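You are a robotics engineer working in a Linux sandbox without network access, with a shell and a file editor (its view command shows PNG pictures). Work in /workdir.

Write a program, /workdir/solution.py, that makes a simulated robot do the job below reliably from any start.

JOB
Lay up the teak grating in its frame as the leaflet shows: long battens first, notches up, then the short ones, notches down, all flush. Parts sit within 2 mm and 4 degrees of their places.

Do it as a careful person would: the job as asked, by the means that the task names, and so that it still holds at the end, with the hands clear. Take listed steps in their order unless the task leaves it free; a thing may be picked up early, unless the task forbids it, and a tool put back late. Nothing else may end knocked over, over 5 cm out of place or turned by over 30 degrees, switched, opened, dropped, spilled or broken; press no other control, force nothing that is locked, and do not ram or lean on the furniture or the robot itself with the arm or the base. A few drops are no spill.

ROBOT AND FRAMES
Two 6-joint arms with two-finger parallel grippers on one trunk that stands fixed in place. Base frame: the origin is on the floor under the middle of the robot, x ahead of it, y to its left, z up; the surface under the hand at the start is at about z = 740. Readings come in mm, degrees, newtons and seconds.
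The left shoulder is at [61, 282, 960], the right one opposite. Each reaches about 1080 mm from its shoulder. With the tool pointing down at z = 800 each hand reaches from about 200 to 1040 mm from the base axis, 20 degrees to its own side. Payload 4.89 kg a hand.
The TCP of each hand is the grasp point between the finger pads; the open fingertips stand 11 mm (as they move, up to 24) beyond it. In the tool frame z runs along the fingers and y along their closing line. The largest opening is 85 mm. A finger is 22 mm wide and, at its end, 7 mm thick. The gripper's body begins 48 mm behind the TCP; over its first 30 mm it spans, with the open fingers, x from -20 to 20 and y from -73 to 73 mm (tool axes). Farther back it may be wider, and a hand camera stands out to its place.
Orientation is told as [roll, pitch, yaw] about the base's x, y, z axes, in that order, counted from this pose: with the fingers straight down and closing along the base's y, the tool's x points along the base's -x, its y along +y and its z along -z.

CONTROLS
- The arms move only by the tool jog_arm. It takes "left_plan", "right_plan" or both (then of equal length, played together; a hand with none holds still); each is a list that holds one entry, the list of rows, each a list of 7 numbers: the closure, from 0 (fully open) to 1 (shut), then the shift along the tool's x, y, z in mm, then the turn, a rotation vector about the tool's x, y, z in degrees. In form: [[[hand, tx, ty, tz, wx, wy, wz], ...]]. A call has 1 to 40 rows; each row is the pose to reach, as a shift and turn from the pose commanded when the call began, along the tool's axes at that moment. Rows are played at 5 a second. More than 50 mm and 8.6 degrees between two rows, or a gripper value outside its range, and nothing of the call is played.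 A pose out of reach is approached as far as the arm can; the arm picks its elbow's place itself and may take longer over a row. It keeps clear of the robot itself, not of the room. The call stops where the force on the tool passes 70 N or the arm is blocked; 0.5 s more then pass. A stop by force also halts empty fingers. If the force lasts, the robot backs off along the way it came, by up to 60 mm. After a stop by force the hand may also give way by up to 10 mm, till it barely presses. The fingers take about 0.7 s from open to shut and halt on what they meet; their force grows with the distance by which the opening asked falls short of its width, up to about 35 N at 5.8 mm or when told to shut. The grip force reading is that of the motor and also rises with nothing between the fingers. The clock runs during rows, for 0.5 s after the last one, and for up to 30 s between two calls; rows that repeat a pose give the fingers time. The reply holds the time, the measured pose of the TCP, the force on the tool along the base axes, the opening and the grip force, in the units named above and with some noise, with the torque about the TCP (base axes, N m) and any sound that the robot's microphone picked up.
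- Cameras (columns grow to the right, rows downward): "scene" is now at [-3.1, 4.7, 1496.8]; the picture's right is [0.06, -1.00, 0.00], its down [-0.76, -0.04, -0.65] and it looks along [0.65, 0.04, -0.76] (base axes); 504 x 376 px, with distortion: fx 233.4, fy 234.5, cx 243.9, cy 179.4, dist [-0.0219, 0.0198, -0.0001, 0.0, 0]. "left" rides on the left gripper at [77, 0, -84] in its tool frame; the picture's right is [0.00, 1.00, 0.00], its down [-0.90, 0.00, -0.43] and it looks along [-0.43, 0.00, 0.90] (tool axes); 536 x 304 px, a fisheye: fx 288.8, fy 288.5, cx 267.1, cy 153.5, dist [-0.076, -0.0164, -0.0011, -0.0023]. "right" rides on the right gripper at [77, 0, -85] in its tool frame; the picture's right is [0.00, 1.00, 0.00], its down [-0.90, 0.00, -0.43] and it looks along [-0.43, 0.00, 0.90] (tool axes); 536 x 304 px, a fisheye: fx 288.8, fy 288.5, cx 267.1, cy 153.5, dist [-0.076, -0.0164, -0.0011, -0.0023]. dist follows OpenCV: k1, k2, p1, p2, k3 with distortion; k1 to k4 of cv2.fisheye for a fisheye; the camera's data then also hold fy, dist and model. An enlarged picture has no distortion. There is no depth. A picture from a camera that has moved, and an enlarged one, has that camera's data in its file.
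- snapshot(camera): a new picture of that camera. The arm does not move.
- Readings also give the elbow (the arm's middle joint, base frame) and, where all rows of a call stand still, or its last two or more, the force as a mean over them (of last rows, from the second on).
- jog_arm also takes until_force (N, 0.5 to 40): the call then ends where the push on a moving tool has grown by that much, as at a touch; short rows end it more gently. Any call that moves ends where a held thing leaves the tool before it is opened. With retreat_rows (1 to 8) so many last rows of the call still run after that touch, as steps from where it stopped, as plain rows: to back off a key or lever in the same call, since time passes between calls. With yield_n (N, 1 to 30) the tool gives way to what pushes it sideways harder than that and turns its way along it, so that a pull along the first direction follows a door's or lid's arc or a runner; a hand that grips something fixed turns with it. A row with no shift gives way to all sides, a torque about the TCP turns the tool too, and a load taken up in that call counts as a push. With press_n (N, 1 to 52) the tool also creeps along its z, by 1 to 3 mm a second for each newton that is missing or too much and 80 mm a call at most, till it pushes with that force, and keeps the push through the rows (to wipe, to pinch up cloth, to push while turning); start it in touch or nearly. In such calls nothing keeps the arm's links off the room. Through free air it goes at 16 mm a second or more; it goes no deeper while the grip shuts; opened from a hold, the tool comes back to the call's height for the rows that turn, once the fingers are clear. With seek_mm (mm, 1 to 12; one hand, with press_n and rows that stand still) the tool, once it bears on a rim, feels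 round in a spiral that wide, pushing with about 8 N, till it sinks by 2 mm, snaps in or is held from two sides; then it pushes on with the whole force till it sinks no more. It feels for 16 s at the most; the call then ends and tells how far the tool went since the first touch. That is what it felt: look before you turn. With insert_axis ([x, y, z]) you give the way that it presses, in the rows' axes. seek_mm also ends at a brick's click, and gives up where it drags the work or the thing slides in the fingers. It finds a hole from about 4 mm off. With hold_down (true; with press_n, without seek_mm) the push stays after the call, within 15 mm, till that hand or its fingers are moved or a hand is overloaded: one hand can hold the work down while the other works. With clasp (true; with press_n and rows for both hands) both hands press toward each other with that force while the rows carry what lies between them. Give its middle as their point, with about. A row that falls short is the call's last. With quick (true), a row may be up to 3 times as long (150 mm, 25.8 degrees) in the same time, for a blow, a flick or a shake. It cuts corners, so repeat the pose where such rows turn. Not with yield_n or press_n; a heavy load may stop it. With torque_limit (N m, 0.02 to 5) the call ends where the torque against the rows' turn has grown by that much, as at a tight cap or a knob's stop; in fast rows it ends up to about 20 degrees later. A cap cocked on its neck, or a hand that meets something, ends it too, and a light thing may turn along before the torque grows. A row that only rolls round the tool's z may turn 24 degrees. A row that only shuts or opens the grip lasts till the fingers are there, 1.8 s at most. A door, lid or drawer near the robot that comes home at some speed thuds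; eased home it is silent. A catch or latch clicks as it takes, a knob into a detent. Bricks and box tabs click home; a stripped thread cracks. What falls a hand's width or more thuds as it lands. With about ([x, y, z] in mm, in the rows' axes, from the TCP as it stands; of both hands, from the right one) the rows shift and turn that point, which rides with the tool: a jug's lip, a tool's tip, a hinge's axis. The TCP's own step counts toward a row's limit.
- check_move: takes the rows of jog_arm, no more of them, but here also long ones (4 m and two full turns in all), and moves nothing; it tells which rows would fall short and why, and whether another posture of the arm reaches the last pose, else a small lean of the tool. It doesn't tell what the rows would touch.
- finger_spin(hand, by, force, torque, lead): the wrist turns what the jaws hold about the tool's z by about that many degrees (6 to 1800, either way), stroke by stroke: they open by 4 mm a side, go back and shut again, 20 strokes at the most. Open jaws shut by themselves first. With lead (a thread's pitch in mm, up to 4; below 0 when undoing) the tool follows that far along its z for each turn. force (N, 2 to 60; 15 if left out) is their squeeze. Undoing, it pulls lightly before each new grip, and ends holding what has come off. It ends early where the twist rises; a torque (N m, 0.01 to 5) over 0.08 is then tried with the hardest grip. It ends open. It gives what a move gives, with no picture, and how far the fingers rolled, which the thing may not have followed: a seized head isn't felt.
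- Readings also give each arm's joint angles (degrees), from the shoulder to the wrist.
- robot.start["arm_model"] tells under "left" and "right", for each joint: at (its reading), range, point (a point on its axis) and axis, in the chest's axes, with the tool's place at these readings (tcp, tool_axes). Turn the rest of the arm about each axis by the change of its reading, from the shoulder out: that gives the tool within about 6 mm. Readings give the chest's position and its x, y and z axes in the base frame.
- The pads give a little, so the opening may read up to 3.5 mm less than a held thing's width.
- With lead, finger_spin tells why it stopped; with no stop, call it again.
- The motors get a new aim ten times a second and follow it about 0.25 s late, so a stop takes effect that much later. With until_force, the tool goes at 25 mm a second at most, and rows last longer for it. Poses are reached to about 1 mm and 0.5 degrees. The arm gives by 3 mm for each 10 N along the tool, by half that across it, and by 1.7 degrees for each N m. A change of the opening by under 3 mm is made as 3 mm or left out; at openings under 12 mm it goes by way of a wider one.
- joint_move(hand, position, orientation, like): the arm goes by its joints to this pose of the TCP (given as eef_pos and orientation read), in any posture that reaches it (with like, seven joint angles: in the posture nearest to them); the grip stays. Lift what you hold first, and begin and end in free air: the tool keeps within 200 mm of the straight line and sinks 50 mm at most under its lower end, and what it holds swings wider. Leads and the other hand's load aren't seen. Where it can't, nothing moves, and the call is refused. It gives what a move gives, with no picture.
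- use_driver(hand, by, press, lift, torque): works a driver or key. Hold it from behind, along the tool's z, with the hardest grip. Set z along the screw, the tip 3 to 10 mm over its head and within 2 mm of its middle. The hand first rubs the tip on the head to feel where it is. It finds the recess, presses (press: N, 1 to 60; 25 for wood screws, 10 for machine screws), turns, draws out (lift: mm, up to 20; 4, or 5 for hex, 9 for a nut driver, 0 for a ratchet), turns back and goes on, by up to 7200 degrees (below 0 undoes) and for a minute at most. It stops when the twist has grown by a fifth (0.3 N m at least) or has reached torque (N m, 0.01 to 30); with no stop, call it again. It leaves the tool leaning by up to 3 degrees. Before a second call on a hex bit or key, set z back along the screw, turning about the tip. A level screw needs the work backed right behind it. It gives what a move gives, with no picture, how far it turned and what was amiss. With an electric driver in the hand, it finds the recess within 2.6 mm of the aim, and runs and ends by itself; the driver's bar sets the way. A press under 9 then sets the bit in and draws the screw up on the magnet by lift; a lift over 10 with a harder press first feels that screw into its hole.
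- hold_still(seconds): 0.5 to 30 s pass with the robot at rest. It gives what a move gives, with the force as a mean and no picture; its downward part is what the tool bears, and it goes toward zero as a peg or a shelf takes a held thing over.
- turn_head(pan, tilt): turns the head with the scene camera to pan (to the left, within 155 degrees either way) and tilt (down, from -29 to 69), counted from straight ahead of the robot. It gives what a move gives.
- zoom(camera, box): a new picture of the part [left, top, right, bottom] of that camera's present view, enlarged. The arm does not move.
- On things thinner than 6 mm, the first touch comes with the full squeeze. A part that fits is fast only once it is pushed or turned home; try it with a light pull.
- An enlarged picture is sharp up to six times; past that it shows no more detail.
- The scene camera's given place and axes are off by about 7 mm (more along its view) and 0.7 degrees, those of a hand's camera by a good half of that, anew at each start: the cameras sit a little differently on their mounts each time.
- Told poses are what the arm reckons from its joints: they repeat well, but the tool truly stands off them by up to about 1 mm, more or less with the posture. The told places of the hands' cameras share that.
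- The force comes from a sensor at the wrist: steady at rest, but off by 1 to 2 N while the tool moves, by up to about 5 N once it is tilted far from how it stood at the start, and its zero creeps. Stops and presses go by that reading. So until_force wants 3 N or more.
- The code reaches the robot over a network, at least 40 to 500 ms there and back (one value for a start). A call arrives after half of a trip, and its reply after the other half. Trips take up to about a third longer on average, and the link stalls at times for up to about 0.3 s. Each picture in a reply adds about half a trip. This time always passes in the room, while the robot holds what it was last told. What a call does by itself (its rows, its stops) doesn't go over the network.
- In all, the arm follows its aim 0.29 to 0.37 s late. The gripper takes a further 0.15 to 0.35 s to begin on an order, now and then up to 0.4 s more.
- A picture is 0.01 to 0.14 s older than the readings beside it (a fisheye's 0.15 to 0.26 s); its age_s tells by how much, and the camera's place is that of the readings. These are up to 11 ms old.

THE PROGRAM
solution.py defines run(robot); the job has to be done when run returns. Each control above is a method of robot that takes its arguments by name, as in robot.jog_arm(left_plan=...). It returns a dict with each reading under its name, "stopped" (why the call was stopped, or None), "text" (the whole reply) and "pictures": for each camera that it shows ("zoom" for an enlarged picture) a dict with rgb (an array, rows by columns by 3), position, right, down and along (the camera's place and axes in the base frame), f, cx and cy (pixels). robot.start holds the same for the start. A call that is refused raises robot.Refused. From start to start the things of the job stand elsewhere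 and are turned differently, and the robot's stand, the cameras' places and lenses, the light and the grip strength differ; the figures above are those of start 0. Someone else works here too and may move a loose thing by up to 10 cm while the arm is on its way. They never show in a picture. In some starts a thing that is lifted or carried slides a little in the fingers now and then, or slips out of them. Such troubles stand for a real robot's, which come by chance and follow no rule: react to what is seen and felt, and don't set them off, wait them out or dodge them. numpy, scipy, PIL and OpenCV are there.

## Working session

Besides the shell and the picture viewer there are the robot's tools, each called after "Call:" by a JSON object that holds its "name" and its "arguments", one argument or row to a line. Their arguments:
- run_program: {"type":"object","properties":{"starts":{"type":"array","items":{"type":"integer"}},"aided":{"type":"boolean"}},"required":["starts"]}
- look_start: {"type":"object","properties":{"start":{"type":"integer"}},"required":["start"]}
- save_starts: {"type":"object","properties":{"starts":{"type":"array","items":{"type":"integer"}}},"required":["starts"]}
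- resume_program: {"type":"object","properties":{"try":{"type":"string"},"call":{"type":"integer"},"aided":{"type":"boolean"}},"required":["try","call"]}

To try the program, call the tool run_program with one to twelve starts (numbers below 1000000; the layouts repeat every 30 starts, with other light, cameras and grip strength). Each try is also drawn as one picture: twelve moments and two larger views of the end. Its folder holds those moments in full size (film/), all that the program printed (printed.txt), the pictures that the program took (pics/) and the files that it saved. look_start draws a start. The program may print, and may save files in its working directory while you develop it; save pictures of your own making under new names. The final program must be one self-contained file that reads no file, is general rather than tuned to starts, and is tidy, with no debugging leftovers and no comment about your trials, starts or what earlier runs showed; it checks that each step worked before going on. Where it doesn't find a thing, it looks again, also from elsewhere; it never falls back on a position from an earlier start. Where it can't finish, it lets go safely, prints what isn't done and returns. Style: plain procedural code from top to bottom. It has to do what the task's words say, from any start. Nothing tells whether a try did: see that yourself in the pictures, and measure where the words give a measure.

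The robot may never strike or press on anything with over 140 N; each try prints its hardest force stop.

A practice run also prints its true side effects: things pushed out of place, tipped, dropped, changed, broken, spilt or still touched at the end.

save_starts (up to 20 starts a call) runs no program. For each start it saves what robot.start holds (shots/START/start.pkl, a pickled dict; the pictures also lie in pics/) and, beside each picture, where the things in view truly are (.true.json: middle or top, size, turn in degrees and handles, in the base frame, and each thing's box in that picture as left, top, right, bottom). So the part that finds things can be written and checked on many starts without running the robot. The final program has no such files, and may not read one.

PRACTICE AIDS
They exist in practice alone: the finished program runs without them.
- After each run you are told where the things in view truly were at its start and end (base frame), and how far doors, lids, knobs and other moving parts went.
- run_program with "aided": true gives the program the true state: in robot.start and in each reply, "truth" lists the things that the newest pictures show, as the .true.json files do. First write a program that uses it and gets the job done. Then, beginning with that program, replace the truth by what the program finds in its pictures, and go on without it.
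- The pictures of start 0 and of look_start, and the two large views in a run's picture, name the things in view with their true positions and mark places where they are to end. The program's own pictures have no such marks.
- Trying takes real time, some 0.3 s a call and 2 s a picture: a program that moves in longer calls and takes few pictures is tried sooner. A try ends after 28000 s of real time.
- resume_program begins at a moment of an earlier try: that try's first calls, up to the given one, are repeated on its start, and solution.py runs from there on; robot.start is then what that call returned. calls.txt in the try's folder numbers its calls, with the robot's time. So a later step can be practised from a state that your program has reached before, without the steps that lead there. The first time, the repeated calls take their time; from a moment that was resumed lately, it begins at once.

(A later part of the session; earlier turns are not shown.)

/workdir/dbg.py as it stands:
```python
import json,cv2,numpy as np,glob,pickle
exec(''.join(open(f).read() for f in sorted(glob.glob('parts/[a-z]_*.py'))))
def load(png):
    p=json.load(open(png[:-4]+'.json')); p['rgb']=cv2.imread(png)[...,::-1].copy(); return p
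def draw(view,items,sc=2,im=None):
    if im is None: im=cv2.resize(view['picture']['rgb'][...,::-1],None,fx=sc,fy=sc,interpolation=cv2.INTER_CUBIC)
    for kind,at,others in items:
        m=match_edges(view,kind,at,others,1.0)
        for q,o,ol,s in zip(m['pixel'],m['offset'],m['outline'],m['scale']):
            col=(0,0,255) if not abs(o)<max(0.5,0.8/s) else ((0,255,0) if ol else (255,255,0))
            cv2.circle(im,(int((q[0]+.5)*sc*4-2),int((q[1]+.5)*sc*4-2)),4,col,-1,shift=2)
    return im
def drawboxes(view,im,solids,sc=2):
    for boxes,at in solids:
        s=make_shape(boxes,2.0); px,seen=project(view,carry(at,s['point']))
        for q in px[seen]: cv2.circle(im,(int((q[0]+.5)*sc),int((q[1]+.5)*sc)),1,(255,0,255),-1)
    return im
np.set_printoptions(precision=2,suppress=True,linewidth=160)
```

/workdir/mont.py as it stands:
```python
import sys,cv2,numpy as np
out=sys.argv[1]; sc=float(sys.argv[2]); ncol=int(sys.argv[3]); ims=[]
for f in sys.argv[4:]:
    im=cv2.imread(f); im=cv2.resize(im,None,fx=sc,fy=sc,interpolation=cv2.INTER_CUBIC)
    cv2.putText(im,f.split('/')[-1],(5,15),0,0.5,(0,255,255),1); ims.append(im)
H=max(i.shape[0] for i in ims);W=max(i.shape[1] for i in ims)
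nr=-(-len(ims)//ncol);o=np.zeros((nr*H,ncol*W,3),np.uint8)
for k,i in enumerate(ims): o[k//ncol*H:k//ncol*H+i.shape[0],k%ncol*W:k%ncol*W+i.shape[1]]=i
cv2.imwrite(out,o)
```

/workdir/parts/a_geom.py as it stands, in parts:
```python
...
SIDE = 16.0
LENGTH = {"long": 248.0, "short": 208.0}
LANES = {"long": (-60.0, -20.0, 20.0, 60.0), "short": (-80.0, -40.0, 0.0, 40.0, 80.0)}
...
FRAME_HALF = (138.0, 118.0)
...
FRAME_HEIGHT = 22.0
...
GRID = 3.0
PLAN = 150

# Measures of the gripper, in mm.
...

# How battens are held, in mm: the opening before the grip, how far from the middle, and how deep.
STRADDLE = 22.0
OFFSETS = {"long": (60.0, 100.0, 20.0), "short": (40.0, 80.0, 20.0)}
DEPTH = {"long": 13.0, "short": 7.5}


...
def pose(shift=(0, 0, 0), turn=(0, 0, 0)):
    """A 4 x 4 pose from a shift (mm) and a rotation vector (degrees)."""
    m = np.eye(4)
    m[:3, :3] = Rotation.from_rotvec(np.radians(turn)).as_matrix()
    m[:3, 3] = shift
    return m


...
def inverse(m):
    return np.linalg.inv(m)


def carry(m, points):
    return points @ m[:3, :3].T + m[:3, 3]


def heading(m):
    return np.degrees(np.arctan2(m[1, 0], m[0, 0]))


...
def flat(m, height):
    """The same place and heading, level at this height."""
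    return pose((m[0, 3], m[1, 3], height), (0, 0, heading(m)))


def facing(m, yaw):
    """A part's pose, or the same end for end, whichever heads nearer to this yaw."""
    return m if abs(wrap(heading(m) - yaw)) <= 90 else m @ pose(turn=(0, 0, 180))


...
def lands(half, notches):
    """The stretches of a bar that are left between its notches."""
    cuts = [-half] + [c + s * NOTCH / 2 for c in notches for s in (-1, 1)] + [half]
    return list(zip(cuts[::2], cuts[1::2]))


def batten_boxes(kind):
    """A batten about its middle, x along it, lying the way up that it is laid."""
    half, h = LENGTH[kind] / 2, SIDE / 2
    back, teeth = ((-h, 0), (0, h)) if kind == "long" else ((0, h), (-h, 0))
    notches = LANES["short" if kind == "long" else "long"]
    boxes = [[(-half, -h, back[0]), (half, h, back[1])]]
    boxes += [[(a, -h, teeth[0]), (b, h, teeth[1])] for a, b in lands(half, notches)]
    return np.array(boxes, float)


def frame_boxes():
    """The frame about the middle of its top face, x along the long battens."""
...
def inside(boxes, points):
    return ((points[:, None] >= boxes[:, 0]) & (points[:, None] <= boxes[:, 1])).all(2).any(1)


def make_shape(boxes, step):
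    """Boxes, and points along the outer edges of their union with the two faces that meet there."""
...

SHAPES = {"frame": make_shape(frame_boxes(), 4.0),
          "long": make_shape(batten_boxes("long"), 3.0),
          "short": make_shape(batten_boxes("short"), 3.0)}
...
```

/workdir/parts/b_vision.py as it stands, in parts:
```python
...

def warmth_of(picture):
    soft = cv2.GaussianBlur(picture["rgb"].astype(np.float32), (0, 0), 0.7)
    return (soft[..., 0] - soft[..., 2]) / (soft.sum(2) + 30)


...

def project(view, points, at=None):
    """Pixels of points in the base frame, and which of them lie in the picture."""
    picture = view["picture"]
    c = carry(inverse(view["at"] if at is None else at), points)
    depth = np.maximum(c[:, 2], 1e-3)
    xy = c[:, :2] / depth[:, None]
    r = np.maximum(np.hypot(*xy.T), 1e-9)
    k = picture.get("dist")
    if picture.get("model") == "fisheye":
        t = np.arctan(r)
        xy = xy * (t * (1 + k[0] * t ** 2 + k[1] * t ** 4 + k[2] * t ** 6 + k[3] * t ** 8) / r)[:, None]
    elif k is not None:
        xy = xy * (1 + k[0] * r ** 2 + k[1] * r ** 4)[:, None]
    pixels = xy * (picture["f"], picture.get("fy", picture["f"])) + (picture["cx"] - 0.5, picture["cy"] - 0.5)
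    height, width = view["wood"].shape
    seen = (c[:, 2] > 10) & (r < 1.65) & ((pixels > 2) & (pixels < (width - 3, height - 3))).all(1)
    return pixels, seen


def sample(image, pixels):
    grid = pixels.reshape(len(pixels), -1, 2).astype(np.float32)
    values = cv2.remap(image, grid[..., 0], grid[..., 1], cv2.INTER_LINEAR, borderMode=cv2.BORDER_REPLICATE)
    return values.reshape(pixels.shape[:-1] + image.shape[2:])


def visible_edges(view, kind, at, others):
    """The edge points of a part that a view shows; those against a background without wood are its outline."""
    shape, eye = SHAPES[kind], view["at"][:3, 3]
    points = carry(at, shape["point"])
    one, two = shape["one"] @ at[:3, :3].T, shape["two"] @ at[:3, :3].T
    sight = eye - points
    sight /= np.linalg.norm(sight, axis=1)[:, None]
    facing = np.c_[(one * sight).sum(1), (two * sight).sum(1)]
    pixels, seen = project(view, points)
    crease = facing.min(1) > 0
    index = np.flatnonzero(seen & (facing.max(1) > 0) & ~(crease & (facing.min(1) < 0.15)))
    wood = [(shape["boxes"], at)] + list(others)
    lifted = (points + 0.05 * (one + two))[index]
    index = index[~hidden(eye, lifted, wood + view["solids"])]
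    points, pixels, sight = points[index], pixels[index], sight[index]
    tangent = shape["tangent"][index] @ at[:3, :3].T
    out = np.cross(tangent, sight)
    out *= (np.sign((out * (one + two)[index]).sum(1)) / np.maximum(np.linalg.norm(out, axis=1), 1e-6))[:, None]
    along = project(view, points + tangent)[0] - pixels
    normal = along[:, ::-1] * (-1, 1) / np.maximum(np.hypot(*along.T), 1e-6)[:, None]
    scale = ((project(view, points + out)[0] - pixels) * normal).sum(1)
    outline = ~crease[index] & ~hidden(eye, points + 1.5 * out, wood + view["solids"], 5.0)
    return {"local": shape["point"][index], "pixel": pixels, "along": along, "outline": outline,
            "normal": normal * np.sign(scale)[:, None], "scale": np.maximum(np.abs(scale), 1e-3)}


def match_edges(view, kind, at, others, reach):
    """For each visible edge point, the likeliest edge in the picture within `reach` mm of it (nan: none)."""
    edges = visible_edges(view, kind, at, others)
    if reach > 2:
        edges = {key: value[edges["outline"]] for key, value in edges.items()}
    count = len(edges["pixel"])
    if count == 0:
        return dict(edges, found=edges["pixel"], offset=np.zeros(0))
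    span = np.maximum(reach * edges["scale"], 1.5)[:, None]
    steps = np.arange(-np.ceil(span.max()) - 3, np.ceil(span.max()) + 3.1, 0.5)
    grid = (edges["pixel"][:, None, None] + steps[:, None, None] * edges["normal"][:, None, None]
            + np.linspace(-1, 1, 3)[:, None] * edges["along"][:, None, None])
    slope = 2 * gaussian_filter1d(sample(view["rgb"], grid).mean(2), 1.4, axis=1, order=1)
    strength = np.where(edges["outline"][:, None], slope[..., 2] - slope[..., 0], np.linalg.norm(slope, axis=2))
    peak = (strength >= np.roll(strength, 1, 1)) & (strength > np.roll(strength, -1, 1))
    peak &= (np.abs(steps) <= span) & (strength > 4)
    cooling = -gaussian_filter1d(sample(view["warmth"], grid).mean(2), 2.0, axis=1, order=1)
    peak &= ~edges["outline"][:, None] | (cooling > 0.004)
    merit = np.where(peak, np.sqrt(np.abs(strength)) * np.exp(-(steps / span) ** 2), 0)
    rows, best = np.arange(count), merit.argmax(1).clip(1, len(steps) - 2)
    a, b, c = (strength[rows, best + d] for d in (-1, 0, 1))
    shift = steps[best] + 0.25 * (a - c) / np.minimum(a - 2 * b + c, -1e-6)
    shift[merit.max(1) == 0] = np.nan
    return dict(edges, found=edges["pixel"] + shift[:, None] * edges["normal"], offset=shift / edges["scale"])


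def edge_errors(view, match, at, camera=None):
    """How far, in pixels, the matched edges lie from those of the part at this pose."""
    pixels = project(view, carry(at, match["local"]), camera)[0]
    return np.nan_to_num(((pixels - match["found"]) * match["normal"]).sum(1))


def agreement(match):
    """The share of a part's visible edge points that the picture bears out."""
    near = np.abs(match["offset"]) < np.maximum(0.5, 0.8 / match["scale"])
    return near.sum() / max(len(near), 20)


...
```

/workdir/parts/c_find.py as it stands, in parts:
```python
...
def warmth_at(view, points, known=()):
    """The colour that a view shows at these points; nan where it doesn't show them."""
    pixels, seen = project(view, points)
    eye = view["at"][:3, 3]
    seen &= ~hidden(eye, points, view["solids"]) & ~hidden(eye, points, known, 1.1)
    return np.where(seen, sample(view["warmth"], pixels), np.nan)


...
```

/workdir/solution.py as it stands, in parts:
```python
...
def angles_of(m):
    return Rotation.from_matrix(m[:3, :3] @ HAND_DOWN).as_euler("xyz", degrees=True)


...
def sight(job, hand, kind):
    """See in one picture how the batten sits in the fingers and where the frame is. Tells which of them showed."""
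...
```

View /workdir/start0/pics/000_scene.png

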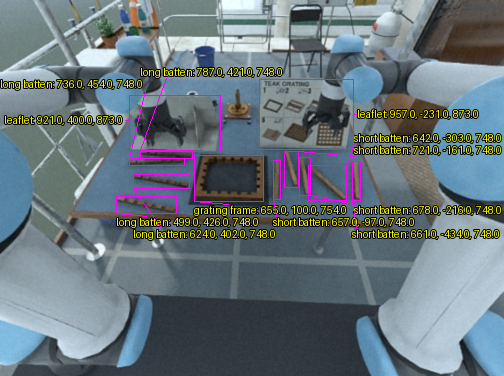

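```bash
cd /workdir && cat runs/009_start43/printed.txt | cut -c1-220 | tail -120; P=runs/009_start43/pics; python mont.py view/m.png 1 3 $P/172_right.png $P/182_right.png $P/187_right.png $P/194_right.png $P/217_right.png $P/233_right.png $P/250_right.png $P/282_right.png $P/305_right.png $P/307_right.png $P/314_right.png $P/316_right.png
```

```text
  in hand [-0.58  0.07 -2.11 -0.07  1.24 -0.16] 0.95 [ 1. 28.] frame [ 0.18  0.26 -0.02  0.07  0.07  0.06] 0.87
  far    [-0.74 -0.36 16.66 -0.05  2.07 -0.2 ] F [ 0.  -0.3 -0.6] T [ 0.05 -0.   -0.01] 16.0
  near   [ 0.13 -0.53 11.82  0.06  0.27 -0.2 ] F [ 0.6  0.3 -0.5] T [ 0.05  0.11 -0.04] 16.0
  press  [ 0.48 -0.25 -0.76  0.06 -0.13 -0.2 ] F [-0.5 -1.6  7.3] T [-0.03 -0.14  0.01] 16.0
  pressed [-0.1 -0.2] 0.0
long left 103 seen [565.41 387.49] -90.6 from guess [ 0.12  1.14 -0.  ] q 0.91 end 0.28 0.02 True offset 60
  in hand [ 0.76 -0.05 -0.96  0.01 -0.3  -0.11] 0.88 [ 0.83 30.  ] frame [ 0.17  0.15  0.39  0.02 -0.06 -0.01] 0.89
  far    [-1.45 -0.15 16.02 -0.21  2.36 -0.24] F [ 0.1 -0.7 -0.5] T [ 0.08  0.02 -0.03] 16.0
  near   [ 0.24 -0.1  11.93 -0.11  0.26  0.06] F [ 0.1 -0.5 -0.7] T [ 0.04  0.04 -0.04] 16.0
  press  [ 0.3   0.33 -1.06 -0.01  0.06  0.06] F [ 1.4 -3.7 10.2] T [ 0.08 -0.02 -0.07] 16.0
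  pressed [-0.2 -0.2] 0.0
long left 144 seen [624.57 371.98] -98.5 from guess [-0.3   1.16 -0.06] q 0.91 end 0.29 0.03 True offset 60
  in hand [-0.08  0.07 -0.4  -0.02 -0.46 -0.06] 0.9 [ 1. 30.] frame [-0.06  0.01  0.25 -0.07 -0.08 -0.01] 0.87
  far    [-0.78 -0.31 15.88 -0.05  2.23 -0.19] F [-0.1 -0.7 -0.4] T [ 0.09 -0.01 -0.  ] 16.0
  near   [ 0.28 -0.54 11.05  0.15  0.43 -0.19] F [-0.3 -0.2 -0.6] T [ 0.08 -0.04 -0.02] 16.0
  press  [-0.13 -0.42 -0.54  0.15  0.13 -0.09] F [-1.6 -1.9  8.6] T [-0.   -0.18  0.03] 16.0
  pressed [ 0.  -0.2] 0.0
long left 186 seen [504.12 391.15] -91.6 from guess [-0.12  0.71 -0.01] q 0.93 end 0.31 0.02 True offset 60
  in hand [ 0.06 -0.07 -1.05 -0.06  0.17 -0.15] 0.95 [ 0.93 30.  ] frame [ 0.36  0.4   0.05 -0.14 -0.06  0.06] 0.87
  far    [-0.32 -0.83 16.67  0.08  2.22 -0.24] F [-0.5  0.1 -0.8] T [-0.01 -0.05 -0.  ] 16.0
  near   [-0.39 -0.4  11.24  0.08  0.52  0.06] F [-0.6  0.3 -0.4] T [-0.03 -0.06 -0.  ] 16.0
  press  [-0.51 -0.37 -0.66  0.08  0.52  0.06] F [-1.4 -3.6 10. ] T [ 0.02  0.04 -0.05] 16.0
  pressed [-0.1 -0.2] 0.0
   frame_in [604.7   49.72] -90.2 0.78
 survey right 0 [('short', 676, -349, 174), ('short', 761, -113, 87)]
   frame_in [604.5   48.88] -90.0 0.84
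 survey right 1 [('short', 676, -349, 174), ('short', 761, -113, 87), ('short', 549, -159, 4), ('short', 565, -457, 9)]
short right 238 seen [ 551.44 -158.69] 3.9 from guess [2.32 0.45 0.03] q 1.0 end 0.28 0.07 True offset 40
  in hand [ 0.15 -0.25  0.04  0.02  0.45 -0.09] 0.84 [1. 5.] frame [-0.39 -1.04 -0.14 -0.06  0.09 -0.25] 0.84
  far    [-0.51  0.08 16.9   0.23  2.49 -0.04] F [-0.4  1.5  0.7] T [-0.13 -0.17  0.07] 16.0
  near   [ 0.02 -0.15 11.65  0.23  0.4   0.07] F [-0.5  0.4 -0.2] T [-0.05 -0.07  0.03] 16.0
  press  [0.38 0.3  0.02 0.23 0.3  0.17] F [-2.1 -1.1  8. ] T [-0.13 -0.06  0.02] 16.0
  pressed [-0.5 -0.5] 0.0
short right 279 seen [ 761.47 -111.26] 87.0 from guess [ 1.53 -0.47  0.04] q 1.0 end 0.28 0.1 True offset 40
   !! right 288 [576.  -43.3 817. ] [ -11.57 -132.72    0.5     0.      0.    -45.16] 0.0 stopped in row 10 (right hand): the held thing left the tool; the commanded pose is now th
   frame_in [604.16  49.06] -90.1 0.75
 survey right 0 [('short', 676, -349, 174)]
   frame_in [604.64  49.14] -90.3 0.79
 survey right 1 [('short', 676, -349, 174), ('short', 565, -457, 9)]
short right 303 seen [ 678.24 -348.07] -6.0 from guess [ 1.92  1.22 -0.02] q 0.99 end 0.28 0.11 True offset 40
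  in hand [-0.35 -0.02 -0.08 -0.08  0.37 -0.16] 0.93 [1. 5.] frame [-0.26  0.15 -0.02  0.03  0.14  0.07] 0.83
  far    [-0.43 -0.13 16.13 -0.12  2.6  -0.16] F [-0.8  0.7 -0.6] T [-0.08 -0.09  0.04] 16.0
  near   [ 0.98 -0.35 10.9  -0.22  0.3   0.04] F [-1.4  1.   0.6] T [-0.15 -0.16  0.02] 16.0
  press  [ 0.77  0.23 -0.1  -0.22  0.3   0.04] F [-3.  -1.7  9.8] T [-0.13 -0.04  0.04] 16.0
  pressed [-0.2 -0.5] 0.0
short right 345 seen [ 567.92 -455.75] 8.6 from guess [ 3.28  0.67 -0.13] q 1.0 end 0.28 0.1 True offset 40
  in hand [-1.77 -0.4   0.18 -0.02  0.51 -0.34] 0.89 [0.8 5. ] frame [ 0.57  0.03 -0.03  0.02  0.21 -0.03] 0.85
  far    [-1.17 -0.29 15.76 -0.04  2.43 -0.02] F [-1.1  0.4  0.2] T [-0.05 -0.16  0.04] 16.0
  near   [ 0.18  0.06 11.01 -0.13  0.23 -0.02] F [-1.2  1.2 -0.4] T [-0.14 -0.13  0.01] 16.0
  press  [ 0.22  0.    7.88 -0.22  0.13 -0.02] F [-2.6 -0.3  7. ] T [-0.19 -0.04  0.01] 16.0
  wiggle [ 0.21  0.09  7.91 -0.02 -0.07 -0.01] F [-4.2 -1.3 13.3] T [-0.33 -0.1   0.03] 16.0
  wiggle [ 0.29  0.12  8.05 -0.02 -0.27 -0.11] F [-1.6 -1.2 12.8] T [-0.3  -0.17  0.02] 16.0
   !! right 378 [566.6  49.4 788.9] [-0.   0.  -6.4 -0.   0.   0. ] 22.0 
   !! right 379 [566.7  48.6 804.7] [-0.01 -0.82  6.3   0.    0.5   0.  ] 22.0 
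  pressed [-0.3 -0.3] 0.0
   frame_in [604.77  49.51] -90.2 0.76
 survey right 0 []
   frame_in [604.54  48.4 ] -90.2 0.79
 survey right 1 []
 survey right 2 []
   frame_in [ 604.53 -117.77] -90.1 0.26
   frame_in [604.75   0.24] -90.1 0.41
 survey right 3 [('short', 647, -248, 2)]
short right 409 seen [ 648.38 -247.44] 2.1 from guess [1.4  0.25 0.06] q 0.99 end 0.28 0.09 True offset 40
  in hand [-0.34 -0.21 -0.43 -0.07 -0.84 -0.26] 0.87 [1. 5.] frame [-0.15  0.05 -0.03 -0.02  0.13  0.01] 0.79
  far    [-0.08  0.48 16.24 -0.01  2.44 -0.05] F [-0.9  1.9  2.5] T [-0.04 -0.26  0.03] 16.0
  near   [ 0.63  0.39 12.76  0.1   0.04  0.06] F [-0.6  3.3  3.2] T [ 0.   -0.18  0.03] 16.0
  near   [ 0.38  0.25 12.49  0.1   0.14  0.16] F [-1.7  0.3  7.6] T [-0.06 -0.07  0.05] 16.0
  press  [ 0.38  0.35 12.49  0.1   0.14  0.16] F [-1.8  0.2  7.6] T [-0.09 -0.09  0.05] 16.0
  wiggle [ 0.3   0.09 12.68 -0.1  -0.56 -0.24] F [-0.   1.2 13.6] T [ 0.04 -0.1   0.12] 16.0
  wiggle [ 0.17  0.23 12.33  0.2  -0.06  0.06] F [-1.3  1.4 14. ] T [ 0.03 -0.32  0.11] 16.0
  in hand [ 0.52 -0.03 -0.85  0.   -1.59 -0.31] 0.79 [1. 5.] frame [-0.01  0.36 -0.03 -0.03  0.02  0.07] 0.81
  far    [-1.35 -1.05 17.27 -0.13  3.14  0.09] F [-1.4  1.3  2.8] T [-0.07 -0.18 -0.01] 16.0
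  near   [-0.05  0.05 12.87  0.    0.14 -0.01] F [-0.6  3.7  3. ] T [ 0.11 -0.22 -0.05] 16.0
  near   [ 0.14 -0.01 11.78 -0.19 -0.46 -0.11] F [-1.5  0.9  3.3] T [-0.03 -0.44  0.01] 16.0
  press  [ 0.18 -0.15 10.65  0.01 -0.56 -0.01] F [-1.9  2.6  9.6] T [ 0.03 -0.33  0.06] 16.0
  wiggle [ 0.29  0.22 10.27  0.01 -0.16  0.09] F [-1.1 -0.4 13.9] T [-0.08 -0.31  0.11] 16.0
  wiggle [ 0.34  0.23 10.21  0.11 -0.06  0.18] F [-1.3  2.3 13.7] T [-0.04 -0.31  0.12] 16.0
  in hand [-0.03  0.03 -0.49  0.   -1.35  0.3 ] 0.77 [1. 5.] frame [ 0.46 -0.18  0.07 -0.    0.09  0.06] 0.83
  far    [-1.7  -0.3  16.59 -0.38  2.82 -0.35] F [-0.7  0.   0.7] T [-0.04 -0.12 -0.01] 16.0
  near   [-0.5  -0.42 12.1  -0.18  0.52 -0.07] F [-0.   0.4  1.4] T [-0.05 -0.1   0.03] 16.0
  press  [0.11 0.44 9.16 0.02 0.12 0.02] F [-0.9  1.4  8.3] T [-0.02 -0.28  0.08] 16.0
  wiggle [0.21 0.6  8.93 0.02 0.32 0.12] F [-1.7  1.  12.7] T [-0.04 -0.2   0.12] 16.0
  wiggle [ 0.51  0.46  9.06  0.22  0.12 -0.09] F [-1.8  0.8 13. ] T [-0.07 -0.08  0.14] 16.0
  in hand [-0.06 -0.06 -0.12  0.   -0.6  -0.42] 0.84 [1. 5.] frame [-0.2   0.26 -0.12  0.05 -0.02  0.  ] 0.79
  far    [-0.63 -1.12 16.45 -0.29  2.47 -0.36] F [-0.8  0.2  0.7] T [-0.07 -0.16 -0.01] 16.0
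  near   [-0.22 -0.87 11.85 -0.17  0.17 -0.08] F [-1.2 -0.   0.7] T [-0.02 -0.22  0.01] 16.0
  press  [-0.02  0.18  8.91 -0.06 -0.23  0.21] F [-0.1  2.4  8.1] T [-0.05 -0.29  0.16] 16.0
  wiggle [0.37 0.56 8.21 0.03 0.37 0.11] F [-1.4  0.9 12.8] T [-0.03 -0.21  0.22] 16.0
  wiggle [ 0.68  0.27  8.24  0.13  0.17 -0.1 ] F [-0.9  1.6 13.3] T [-0.04 -0.06  0.14] 16.0
   !! right 514 [568.    8.9 794.7] [ 0.11 -0.1  -6.39 -0.   -0.1  -0.  ] 22.0 
   !! right 515 [567.    7.8 805.2] [ 0.56 -1.11  5.86  0.46  0.    0.5 ] 22.0 
  pressed [7.9 5.1] 16.0
  pressed [4.7 4.6] 16.0
   frame_in [604.71  48.11] -89.9 0.73
 survey right 0 [('short', 712, -59, 39)]
   frame_in [605.53  47.85] -90.0 0.71
 survey right 1 [('short', 712, -59, 39)]
short right 551 seen [716.72 -64.01] 40.0 from guess [ 0.91 -7.17  1.1 ] q 0.35 end 0.29 0.29 False offset 40
   frame_in [605.13  48.52] -89.8 0.73
 survey right 0 [('short', 712, -59, 39)]
   frame_in [605.44  48.05] -89.8 0.72
 survey right 1 [('short', 712, -59, 39)]
short right 563 seen [715.74 -64.63] 40.1 from guess [-0.67 -7.34  1.04] q 0.32 end 0.29 0.29 False offset 80
   frame_in [604.53  48.19] -90.0 0.72
 survey right 0 [('short', 707, -63, 39)]
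   frame_in [605.34  48.06] -89.9 0.72
 survey right 1 [('short', 707, -63, 39)]
short right 574 seen [706.75 -70.31] 38.8 from guess [-4.65 -6.03  0.02] q 0.41 end 0.28 0.27 True offset 80
   frame_in [604.83  48.43] -89.9 0.72
 survey right 0 [('short', 710, -60, 39)]
   frame_in [605.74  47.59] -90.0 0.75
 survey right 1 [('short', 710, -60, 39)]
short right 586 seen [712.98 -67.4 ] 39.9 from guess [-2.2  -7.86  1.17] q 0.31 end 0.29 0.29 False offset 40
   frame_in [604.49  48.  ] -89.9 0.74
 survey right 0 [('short', 711, -60, 39)]
   frame_in [605.5   48.15] -89.8 0.75
 survey right 1 [('short', 711, -60, 39)]
short right 598 seen [713.62 -64.56] 38.8 from guess [-0.9  -5.71 -0.16] q 0.4 end 0.29 nan False offset 20
Not done: short
```

View /workdir/view/m.png

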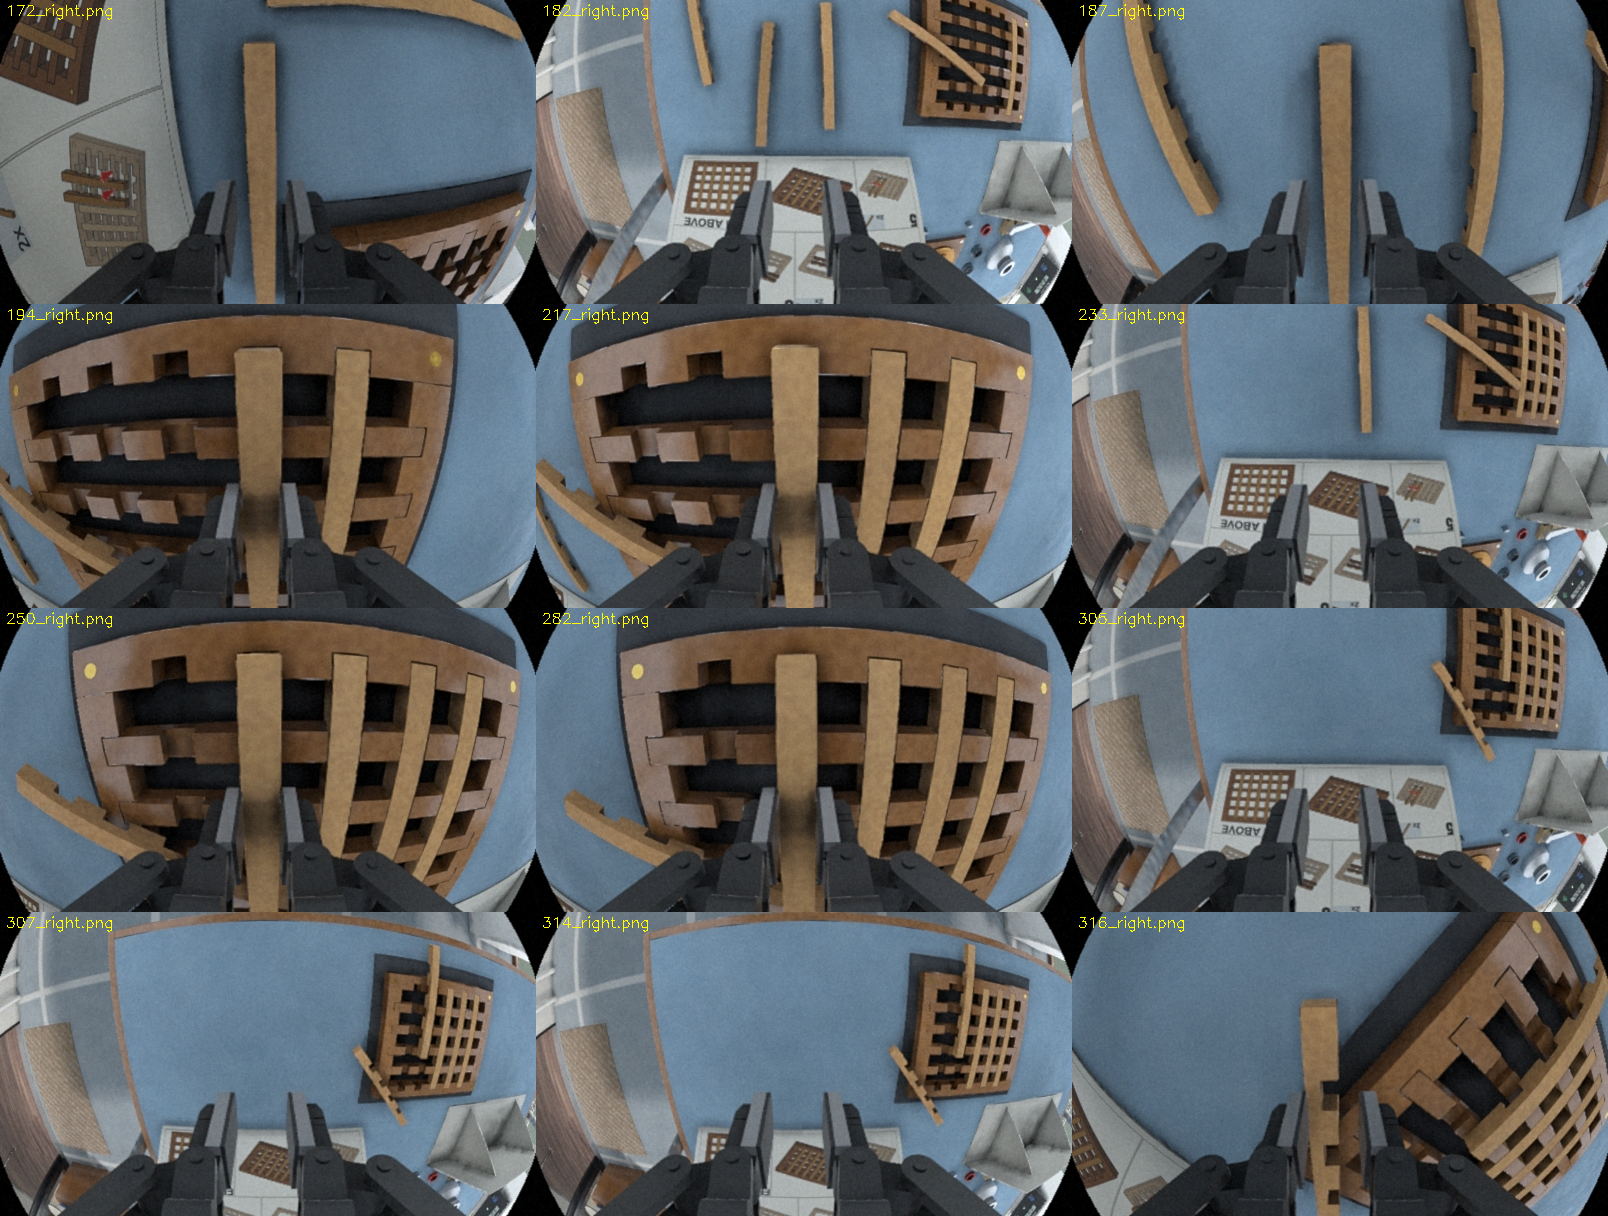

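```bash
cd /workdir && cat t6.py t3.py; cat shots/0/pics/*left.true.json | head -c 900; ls shots/0 shots/0/pics; python - <<'E'
import re,numpy as np
cur=None;ext={'long':[],'short':[]}
for l in open('layouts.txt'):
    m=re.match(r'\s+(grating frame|long batten|short batten) \[(.*?)\] \[(.*?)\] (\S+)',l)
    if not m: continue
    p=np.array(eval(m[2]));L=eval(m[3])[0];a=np.radians(float(m[4]))
    if m[1][0]=='g': f=p
    else:
        for s in(-1,1): ext[m[1].split()[0]].append(p[:2]-f[:2]+s*L/2*np.array([np.cos(a),np.sin(a)]))
for k,v in ext.items(): print(k,np.min(v,0),np.max(v,0))
E
grep -h "left the tool" runs/*/printed.txt | cut -c1-150; python - <<'E'
import pickle
s=pickle.load(open('/workdir/shots/0/start.pkl','rb'))
print([ (j['range']) for j in s['arm_model']['left']['joints']] if 'joints' in s['arm_model']['left'] else s['arm_model']['left'])
E
```

```text
exec(open('dbg.py').read())
def hue(p):
    s=cv2.GaussianBlur(p['rgb'].astype(np.float32),(0,0),1.0)
    return s
for s in range(0,30,2):
    T=json.load(open(f'shots/{s}/pics/000_scene.true.json'))['things']
    S=pickle.load(open(f'shots/{s}/start.pkl','rb'))
    F=[t for t in T if 'frame' in t['name']][0]
    line=[]
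    for h in ('left','right'):
        P=S['pictures'][h]
        v=make_view(P,table_colour(P),solids=[(gripper_boxes(85),told_pose(S,h))])
        c=hue(P)
        w=warmth_of(P); tb=np.median(c[w<table_colour(P)+0.01],0); g=np.array([0.62,0.8,1.0])/tb; c=c*g/g.mean()
        H=((c[...,1]-c[...,2])/np.maximum(c[...,0]-c[...,2],5)).astype(np.float32)
        def st(p):
            px,seen=project(v,p); seen&=~hidden(v['at'][:3,3],p,v['solids'])
            if seen.sum()<3: return '-'
            ok=sample(v['warmth'],px[seen])>0.22
            if ok.sum()<5: return '-'
            return np.percentile(sample(H,px[seen])[ok],[5,50,95])
        k='long' if h=='left' else 'short'
        wd=[carry(pose(t['centre'],(0,0,t['yaw'])),np.array([[x,y,4] for x in np.linspace(-90,90,20) for y in (-3,3)])) for t in T if t['name'].startswith(k)]
        fr=carry(pose(F['centre'],(0,0,F['yaw'])),np.array([[x,y,11] for x in np.linspace(-125,125,20) for y in (-110,110)]+[[x,y,11] for y in np.linspace(-105,105,20) for x in (-130,130)]))
        line+=[k,st(np.vstack(wd)),'frame',st(fr)]
    print(s,*line,tb/tb[2])
ims=[]
for f in ['009_start43/pics/184_right','009_start43/pics/307_right','009_start46/pics/295_right','009_start46/pics/181_right','009_start52/pics/000_left','009_start53/pics/000_right']:
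    P=load(f'runs/{f}.png'); c=hue(P); w=warmth_of(P); b=table_colour(P); tb=np.median(c[w<b+0.01],0); g=np.array([0.62,0.8,1.0])/tb; c=c*g/g.mean()
    H=(c[...,1]-c[...,2])/np.maximum(c[...,0]-c[...,2],5)
    im=cv2.applyColorMap(np.clip((H-0.3)/0.5*255,0,255).astype(np.uint8),cv2.COLORMAP_JET); im[w-b<0.18]=0
    ims.append(im)
cv2.imwrite('view/m1.png',np.vstack([np.hstack(ims[:3]),np.hstack(ims[3:])]))
exec(open('dbg.py').read())
import time
for s in range(30):
    T=json.load(open(f'shots/{s}/pics/000_scene.true.json'))['things']
    F=[t for t in T if 'frame' in t['name']][0]
    v=make_view(load(f'shots/{s}/pics/000_scene.png'))
    t0=time.time(); c=search(v,'frame',754,count=4); t1=time.time()-t0
    out=[]
    for at in c:
        f,q=fit_pose(v,'frame',pose((0,0,11))@at,(10,10,1,.3,.3,3),reaches=(14,10,6,3))
        out.append(np.r_[at[:2,3]-F['centre'][:2],wrap(heading(at)-F['yaw'],180),f[:2,3]-F['centre'][:2],wrap(heading(f)-F['yaw'],180),q])
    print(s,round(t1,2),len(c),*out[:2])
{"time_s": 0.0, "things": [{"name": "grating frame", "centre": [655.0, 100.0, 754.0], "size": [276.0, 236.0, 22.0], "yaw": -90.0, "tilt": 0, "foot_top_z": [743.0, 765.0], "box": [54, 68, 234, 229]}, {"name": "long batten", "centre": [499.0, 426.0, 748.0], "size": [248.0, 16.0, 16.0], "yaw": -101.0, "tilt": 0, "foot_top_z": [740.0, 756.0], "box": [276, 15, 447, 79]}, {"name": "long batten", "centre": [624.0, 402.0, 748.0], "size": [248.0, 16.0, 16.0], "yaw": -100.0, "tilt": 0, "foot_top_z": [740.0, 756.0], "box": [257, 111, 422, 156]}, {"name": "long batten", "centre": [736.0, 454.0, 748.0], "size": [248.0, 16.0, 16.0], "yaw": -85.0, "tilt": 0, "foot_top_z": [740.0, 756.0], "box": [291, 185, 435, 216]}, {"name": "long batten", "centre": [787.0, 421.0, 748.0], "size": [248.0, 16.0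, 16.0], "yaw": 87.0, "tilt": 0, "foot_top_z": [740.0, 756.0], "box": [270, 212, 410, 237]}, {"name": "short bashots/0:
pics
start.pkl

shots/0/pics:
000_left.json
000_left.png
000_left.true.json
000_right.json
000_right.png
000_right.true.json
000_scene.json
000_scene.png
000_scene.true.json
long [-183.09356159  153.0188858 ] [185.8073121 567.9811142]
short [-198.98787915 -603.43027712] [205.43027712 -58.14252839]
   !! right 416 [ 560.7 -194.5  817.2] [ 0.1  -0.23  0.1   0.1  -0.   -0.06] stopped in row 4 (right hand): the held thing left the tool; the commande
stopped in row 4 (right hand): the held thing left the tool; the commanded pose is now the measured one
   !! right 555 [ 619.9 -266.1  816.9] [-0.18  0.16  0.4   0.1   0.3   0.01] 0.0 stopped in row 4 (right hand): the held thing left the tool; the comm
   !! right 288 [576.  -43.3 817. ] [ -11.57 -132.72    0.5     0.      0.    -45.16] 0.0 stopped in row 10 (right hand): the held thing left the tool
   !! left 277 [563.9 344.6 812.1] [ 0.17 -0.02  0.1  -0.1   0.3  -0.17] 0.0 stopped in row 4 (left hand): the held thing left the tool; the commanded
   !! left 209 [434.4 395.3 812.3] [ -2.83 239.28  -0.5   -0.23  -0.02  60.65] 0.0 stopped in row 9 (left hand): the held thing left the tool; the com
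{'at': [-0.41, 3.77, 0.0, 104.87, 108.66, 89.91, -0.48], 'range': [[-170.0, 170.0], [-95.0, 112.0], [0.0, 0.0], [2.0, 164.0], [-66.0, 273.0], [-170.0, 170.0], [-175.0, 175.0]], 'point': [[60.0, 420.0, 0.0], [61.0, 282.0, 0.0], [61.0, 282.0, 0.0], [88.0, 413.2, 424.1], [459.5, 415.9, 298.8], [460.4, 288.9, 298.8], [560.4, 289.4, 198.8]], 'axis': [[0.0, 0.0, -1.0], [-0.0072, 1.0, 0.0], [0.0, 0.0, 0.0], [-0.0072, 1.0, 0.0], [0.0072, -1.0, 0.0], [1.0, 0.0072, 0.0004], [-0.0004, 0.0016, 1.0]], 'slides': [False, False, False, False, False, False, False], 'tcp': [560.5, 289.2, 56.8], 'tool_axes': [[-1.0, 0.0012, -0.0004], [0.0012, 1.0, -0.0016], [0.0004, -0.0016, -1.0]]}
```

```bash
cd /workdir && mkdir -p old && cp -r parts old/parts_v1 && cp solution.py old/solution_v1.py && python - <<'E'
s=open('parts/a_geom.py').read()
s=s.replace('''PLAN = 150
''','''PLAN = 130
''')
s=s.replace('''# How battens are held, in mm: the opening before the grip, how far from the middle, and how deep.
STRADDLE = 22.0
OFFSETS = {"long": (60.0, 100.0, 20.0), "short": (40.0, 80.0, 20.0)}
''','''# How battens are held, in mm: the opening before the grip, how far from the middle, and how deep.
# Offsets under zero only serve to move a batten to where it can be taken properly.
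STRADDLE = 22.0
OFFSETS = {"long": (60.0, 100.0, 20.0, -20.0, -60.0, -100.0), "short": (40.0, 80.0, 20.0, -40.0, -80.0)}
''')
s=s.replace('''def batten_boxes(kind):
    """A batten about its middle, x along it, lying the way up that it is laid."""
''','''def batten_boxes(kind, turns):
    """A batten about its middle, x along it, rolled by so many quarter turns from the way up that it is laid."""
''')
s=s.replace('''    boxes += [[(a, -h, teeth[0]), (b, h, teeth[1])] for a, b in lands(half, notches)]
    return np.array(boxes, float)
''','''    boxes += [[(a, -h, teeth[0]), (b, h, teeth[1])] for a, b in lands(half, notches)]
    return np.sort(carry(pose(turn=(90 * turns, 0, 0)), np.array(boxes)).round(6), 1)
''')
i=s.index('SHAPES = {')
s=s[:i]+'''FRAME = make_shape(frame_boxes(), 4.0)
BATTEN = {kind: [make_shape(batten_boxes(kind, turns), 3.0) for turns in range(4)] for kind in LENGTH}
PLACES = {"long": [pose((0, lane, -SIDE / 2)) for lane in LANES["long"]],
          "short": [pose((lane, 0, -SIDE / 2), (0, 0, 90)) for lane in LANES["short"]]}


def bulk(boxes):
    """One box round all of these."""
    return np.array([[boxes[:, 0].min(0), boxes[:, 1].max(0)]])


def crossing(start, rays, box, reach):
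    a, b = (box[0] - start) / rays, (box[1] - start) / rays
    enter, leave = np.minimum(a, b).max(1), np.maximum(a, b).min(1)
    return (enter <= leave) & (enter < reach) & (leave > 0)


def hidden(eye, points, solids, reach=1.0):
    """Which rays from the eye through the points meet a solid (boxes, pose), within `reach` times their length."""
    hit = np.zeros(len(points), bool)
    for boxes, at in solids:
        back = inverse(at)
        start = carry(back, eye)
        rays = carry(back, points) - start
        rays[np.abs(rays) < 1e-9] = 1e-9
        near = np.flatnonzero(crossing(start, rays, bulk(boxes)[0], reach))
        for box in boxes if len(near) else ():
            hit[near] |= crossing(start, rays[near], box, reach)
    return hit


def clearance(points, solids):
    """How near the nearest of these points comes to a solid, or to the space under it."""
    room = 100.0
    for boxes, at in solids:
        local = carry(inverse(at), points)[:, None]
        outside = np.maximum(np.maximum(local - boxes[:, 1], (boxes[:, 0] - local) * (1, 1, 0)), 0)
        room = min(room, np.linalg.norm(outside, axis=2).min())
    return room


def centre_line(kind, at):
    return carry(at, np.linspace(5 - LENGTH[kind] / 2, LENGTH[kind] / 2 - 5, 30)[:, None] * (1, 0, 0))


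def same_place(one, two, within):
    """Whether two bars lie within so many mm of each other across them, and five times that along them."""
    gap = inverse(one) @ two
    return abs(gap[0, 3]) < 5 * within and abs(gap[1, 3]) + 100 * abs(gap[1, 0]) < within
'''
open('parts/a_geom.py','w').write(s)

s=open('parts/b_vision.py').read()
a=s.index('def warmth_of'); b=s.index('def project')
s=s[:a]+'''def softened(picture, blur):
    return cv2.GaussianBlur(picture["rgb"].astype(np.float32), (0, 0), blur)


def warmth_of(rgb):
    return (rgb[..., 0] - rgb[..., 2]) / (rgb.sum(-1) + 30)


def table_colour(picture):
    """The colour that a camera gives to the blue table top, the coolest large thing in sight."""
    rgb = softened(picture, 0.7)
    warmth = warmth_of(rgb)
    low, high = np.percentile(warmth, (3, 14))
    return rgb[(warmth >= low) & (warmth <= high)].mean(0)


def make_view(picture, table, mount=np.eye(4), solids=()):
    """A picture with its camera's pose, what of the robot blocks it, its wood, and the pale wood of short battens."""
    told = pose(picture["position"])
    u, _, v = np.linalg.svd(np.array([picture["right"], picture["down"], picture["along"]]).T)
    told[:3, :3] = u @ v
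    warmth = warmth_of(softened(picture, 0.7)) - warmth_of(table)
    red, green, blue = np.moveaxis(softened(picture, 1.0) * np.float32((0.62, 0.8, 1.0)) / table, 2, 0)
    hue = (green - blue) / np.maximum(red - blue, 0.03)
    return {"picture": picture, "told": told, "at": told @ mount, "rgb": picture["rgb"].astype(np.float32),
            "solids": list(solids), "warmth": warmth, "wood": np.clip((warmth - 0.13) / 0.08, 0, 1),
            "pale": np.clip((hue - 0.47) / 0.05, 0, 1) * np.clip((warmth - 0.16) / 0.05, 0, 1)}


'''+s[b:]
s=s.replace('def visible_edges(view, kind, at, others):','def visible_edges(view, shape, at, others):')
s=s.replace('''    shape, eye = SHAPES[kind], view["at"][:3, 3]
''','''    eye = view["at"][:3, 3]
''')
s=s.replace('''    facing = np.c_[(one * sight).sum(1), (two * sight).sum(1)]
    pixels, seen = project(view, points)
    crease = facing.min(1) > 0
    index = np.flatnonzero(seen & (facing.max(1) > 0) & ~(crease & (facing.min(1) < 0.15)))
''','''    fronts = np.c_[(one * sight).sum(1), (two * sight).sum(1)]
    pixels, seen = project(view, points)
    crease = fronts.min(1) > 0
    index = np.flatnonzero(seen & (fronts.max(1) > 0) & ~(crease & (fronts.min(1) < 0.15)))
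''')
s=s.replace('''    return {"local": shape["point"][index], "pixel": pixels, "along": along, "outline": outline,
            "normal": normal * np.sign(scale)[:, None], "scale": np.maximum(np.abs(scale), 1e-3)}
''','''    return {"local": shape["point"][index], "cross": shape["tangent"][index, 0] == 0, "outline": outline,
            "pixel": pixels, "along": along, "normal": normal * np.sign(scale)[:, None],
            "scale": np.maximum(np.abs(scale), 1e-3)}
''')
s=s.replace('def match_edges(view, kind, at, others, reach):','def match_edges(view, shape, at, others, reach):')
s=s.replace('edges = visible_edges(view, kind, at, others)','edges = visible_edges(view, shape, at, others)')
a=s.index('def agreement')
s=s[:a]+'''def judge(views, shape, at, others=()):
    """How well views bear a part out: the share of its edges that show, of those across it, and a total merit."""
    matches = [match_edges(view, shape, at, others, 1.0) for view in views]
    offset, scale, cross = (np.concatenate([match[key] for match in matches]) for key in ("offset", "scale", "cross"))
    shown = np.abs(offset) < np.maximum(0.6, 0.8 / scale)
    return {"at": at, "edges": shown.sum() / max(len(shown), 20), "cross": shown[cross].sum() / max(cross.sum(), 4),
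            "merit": shown.sum() - 0.5 * (~shown).sum()}


def fit_pose(views, shape, guess, slack, others=(), reaches=(12, 8, 5, 3, 1.6, 1)):
    """Fit a part to views. `slack` tells how far it may lie from the guess in each of its six freedoms."""
    slack, x = np.array(slack, float), np.zeros(6)
    for reach in reaches:
        matches = [match_edges(view, shape, guess @ pose(x[:3], x[3:]), others, reach) for view in views]
        if sum(np.isfinite(match["offset"]).sum() for match in matches) < 8:
            continue
        spread = np.maximum(0.25 * reach * np.concatenate([match["scale"] for match in matches]), 0.4)
        for _ in range(4):
            tries = [guess @ pose(t[:3], t[3:]) for t in [x, *(x + 0.01 * np.eye(6))]]
            errors = np.hstack([[edge_errors(view, match, at) for at in tries]
                                for view, match in zip(views, matches)]) / spread
            slope = (errors[1:] - errors[0]).T / 0.01
            weight = 0.3 / (1 + errors[0] ** 2) ** (2 if reach < 2 else 1)
            x = x - np.linalg.solve(slope.T @ (weight[:, None] * slope) + np.diag(slack ** -2.0),
                                    slope.T @ (weight * errors[0]) + x / slack ** 2)
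    return judge(views, shape, guess @ pose(x[:3], x[3:]), others)
'''
open('parts/b_vision.py','w').write(s)

open('parts/c_find.py','w').write('''

# ---------------------------------------------------------------- searching pictures

def pattern(kind):
    """Patches (x, y, length, width) about a part's middle that show its wood, and patches round it that don't."""
    if kind == "frame":
        a, b = FRAME_HALF
        full = [patch for s in (-1, 1) for patch in ((s * (a - 11), 0, 12, 2 * b - 30), (0, s * (b - 11), 2 * a - 30, 12))]
        clear = [patch for s in (-1, 1) for patch in ((s * (a + 18), 0, 12, 2 * b), (0, s * (b + 18), 2 * a, 12))]
        return full, clear
    half = LENGTH[kind] / 2
    full = [(x, 0, 33, 9) for x in np.linspace(20 - half, half - 20, 7)]
    clear = [patch for s in (-1, 1) for patch in ((0, s * 18, 2 * half, 9), (s * (half + 15), 0, 15, 9))]
    return full, clear


def plans_of(views, kind, middle, known):
    """Two level plans round a point: where all views show wood, and how much of it may be a new part of this kind."""
    x, y = np.meshgrid(*[GRID * np.arange(-PLAN, PLAN + 1)] * 2)
    points = middle + np.stack([x, y, 0 * x], 2).reshape(-1, 3)
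    wood, new, count = np.ones(x.shape), np.zeros(x.shape), np.zeros(x.shape)
    for view in views:
        eye = view["at"][:3, 3]
        pixels, seen = project(view, points)
        seen = (seen & ~hidden(eye, points, view["solids"])).reshape(x.shape)
        brown, pale = (sample(view[key], pixels.reshape(x.shape + (2,))) for key in ("wood", "pale"))
        free = [1 - cv2.dilate(hidden(eye, points, known.get(key, ()), 1.3).reshape(x.shape).astype(np.uint8), None)
                for key in ("dark", "pale")]
        if kind == "short":
            new += seen * free[1] * np.maximum(pale, 0.6 * free[0] * brown)
        else:
            new += seen * free[1] * free[0] * brown * (1 - 0.4 * pale)
        wood = np.where(seen, np.minimum(wood, brown), wood)
        count += seen
    return np.float32(wood * (count > 0)), np.float32(new / np.maximum(count, 1))


def patch_means(plan, patches):
    means = {size: cv2.blur(plan, (int(size[0] / GRID) | 1, int(size[1] / GRID) | 1)) for size in {p[2:] for p in patches}}
    return np.array([np.roll(means[p[2:]], (-round(p[1] / GRID), -round(p[0] / GRID)), (0, 1)) for p in patches])


def search(views, kind, middle, heights, known, count):
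    """Level poses round a point at which a part of this kind may lie, the likeliest first."""
    peaks, (full, clear) = [], pattern(kind)
    for height in heights:
        plans = plans_of(views, kind, np.r_[middle[:2], height], known)
        for angle in range(0, 180, 2):
            turn = cv2.getRotationMatrix2D((PLAN, PLAN), angle, 1)
            wood, new = (cv2.warpAffine(plan, turn, plan.shape) for plan in plans)
            score = patch_means(wood, full).min(0) * (patch_means(new, full).mean(0) - patch_means(new, clear).mean(0))
            for row, column in np.argwhere((score > 0.08) & (score >= cv2.dilate(score, np.ones((7, 15))))):
                shift = GRID * (column - PLAN), GRID * (row - PLAN), 0
                peaks.append((score[row, column], pose((*middle[:2], height), (0, 0, angle)) @ pose(shift)))
    places = []
    for score, at in sorted(peaks, key=lambda peak: -peak[0]):
        if len(places) < count and not any(same_place(at, other, 20) for other in places):
            places.append(at)
            log("      peak", round(score, 2), at[:3, 3], round(heading(at)))  #D
    return places


def grating(job, at=None, kinds=LENGTH):
    """The battens of these kinds that are laid, as solids, with the frame where it is known to be or at this pose."""
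    at = job["frame"] if at is None else at
    return [(BATTEN[kind][0]["boxes"], at @ PLACES[kind][lane]) for kind in kinds for lane in job["laid"][kind]]


def fixed_wood(job, kinds=LENGTH):
    return [(FRAME["boxes"], job["frame"])] + grating(job, kinds=kinds)


def frame_in(job, views, middle, top):
    """Note where the frame is, if these views show it round this point. Tells whether they do."""
    for guess in search(views, "frame", middle, [top - FRAME_HEIGHT / 2], {}, 3):
        guess = facing(flat(guess, top), heading(job["frame"]))
        fit = fit_pose(views, FRAME, guess, (10, 10, 1, 0.3, 0.3, 3), grating(job, guess), (14, 10, 6, 3, 1.6))
        log("   frame_in", fit["at"][:3, 3], round(heading(fit["at"]), 1), round(fit["edges"], 2))  #D
        if fit["edges"] > 0.55:
            job["frame"] = flat(fit["at"], top)
            return True
    return False


def fit_batten(views, kind, guess, others, slack):
    """Fit a batten to views, and find by how many quarter turns it has rolled."""
    rough = fit_pose(views, BATTEN[kind][0], guess, slack, others, (12, 8, 5, 3))["at"]
    fits = []
    for shift in (0, 4, -4, 8, -8, 12, -12):
        for turns, shape in enumerate(BATTEN[kind]):
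            fit = fit_pose(views, shape, rough @ pose((shift, 0, 0)), (3, 2, 2, 1, 1, 1), others, (2, 1.2))
            fits.append(dict(fit, turns=turns))
        best = max(fits, key=lambda fit: fit["merit"])
        if best["cross"] > 0.55 or best["edges"] < 0.3:
            break
    log("      fit", best["at"][:3, 3], angles_of(best["at"] @ np.diag([-1, 1, -1, 1])), "turns", best["turns"], "edges %.2f cross %.2f" % (best["edges"], best["cross"]), [round(f["merit"]) for f in fits[:4]], len(fits) // 4)  #D
    return best


def battens_in(job, views, kind, middle, table):
    """The battens of this kind that views show round a point and that aren't laid, however they lie."""
    known = {"dark": fixed_wood(job, ["long"]), "pale": grating(job, kinds=["short"])}
    fixed, found = fixed_wood(job), []
    missing = len(LANES[kind]) - len(job["laid"][kind])
    for guess in search(views, kind, middle, table + SIDE / 2 + np.array([0, 13, 25]), known, missing + 3):
        others = fixed + [(BATTEN[kind][batten["turns"]]["boxes"], batten["at"]) for batten in found]
        batten = fit_batten(views, kind, guess, others, (8, 6, 8, 0.5, 4, 3))
        line = centre_line(kind, batten["at"])
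        buried = np.mean([inside(bulk(boxes) if boxes is not FRAME["boxes"] else boxes, carry(inverse(at), line))
                          for boxes, at in others], 1).max()
        if batten["edges"] > 0.5 and batten["cross"] > 0.25 and buried < 0.5 and line[:, 2].min() > table + 2:
            found.append(batten)
        if len(found) == missing:
            break
    return found
''')
E
```

```text
(no output)
```

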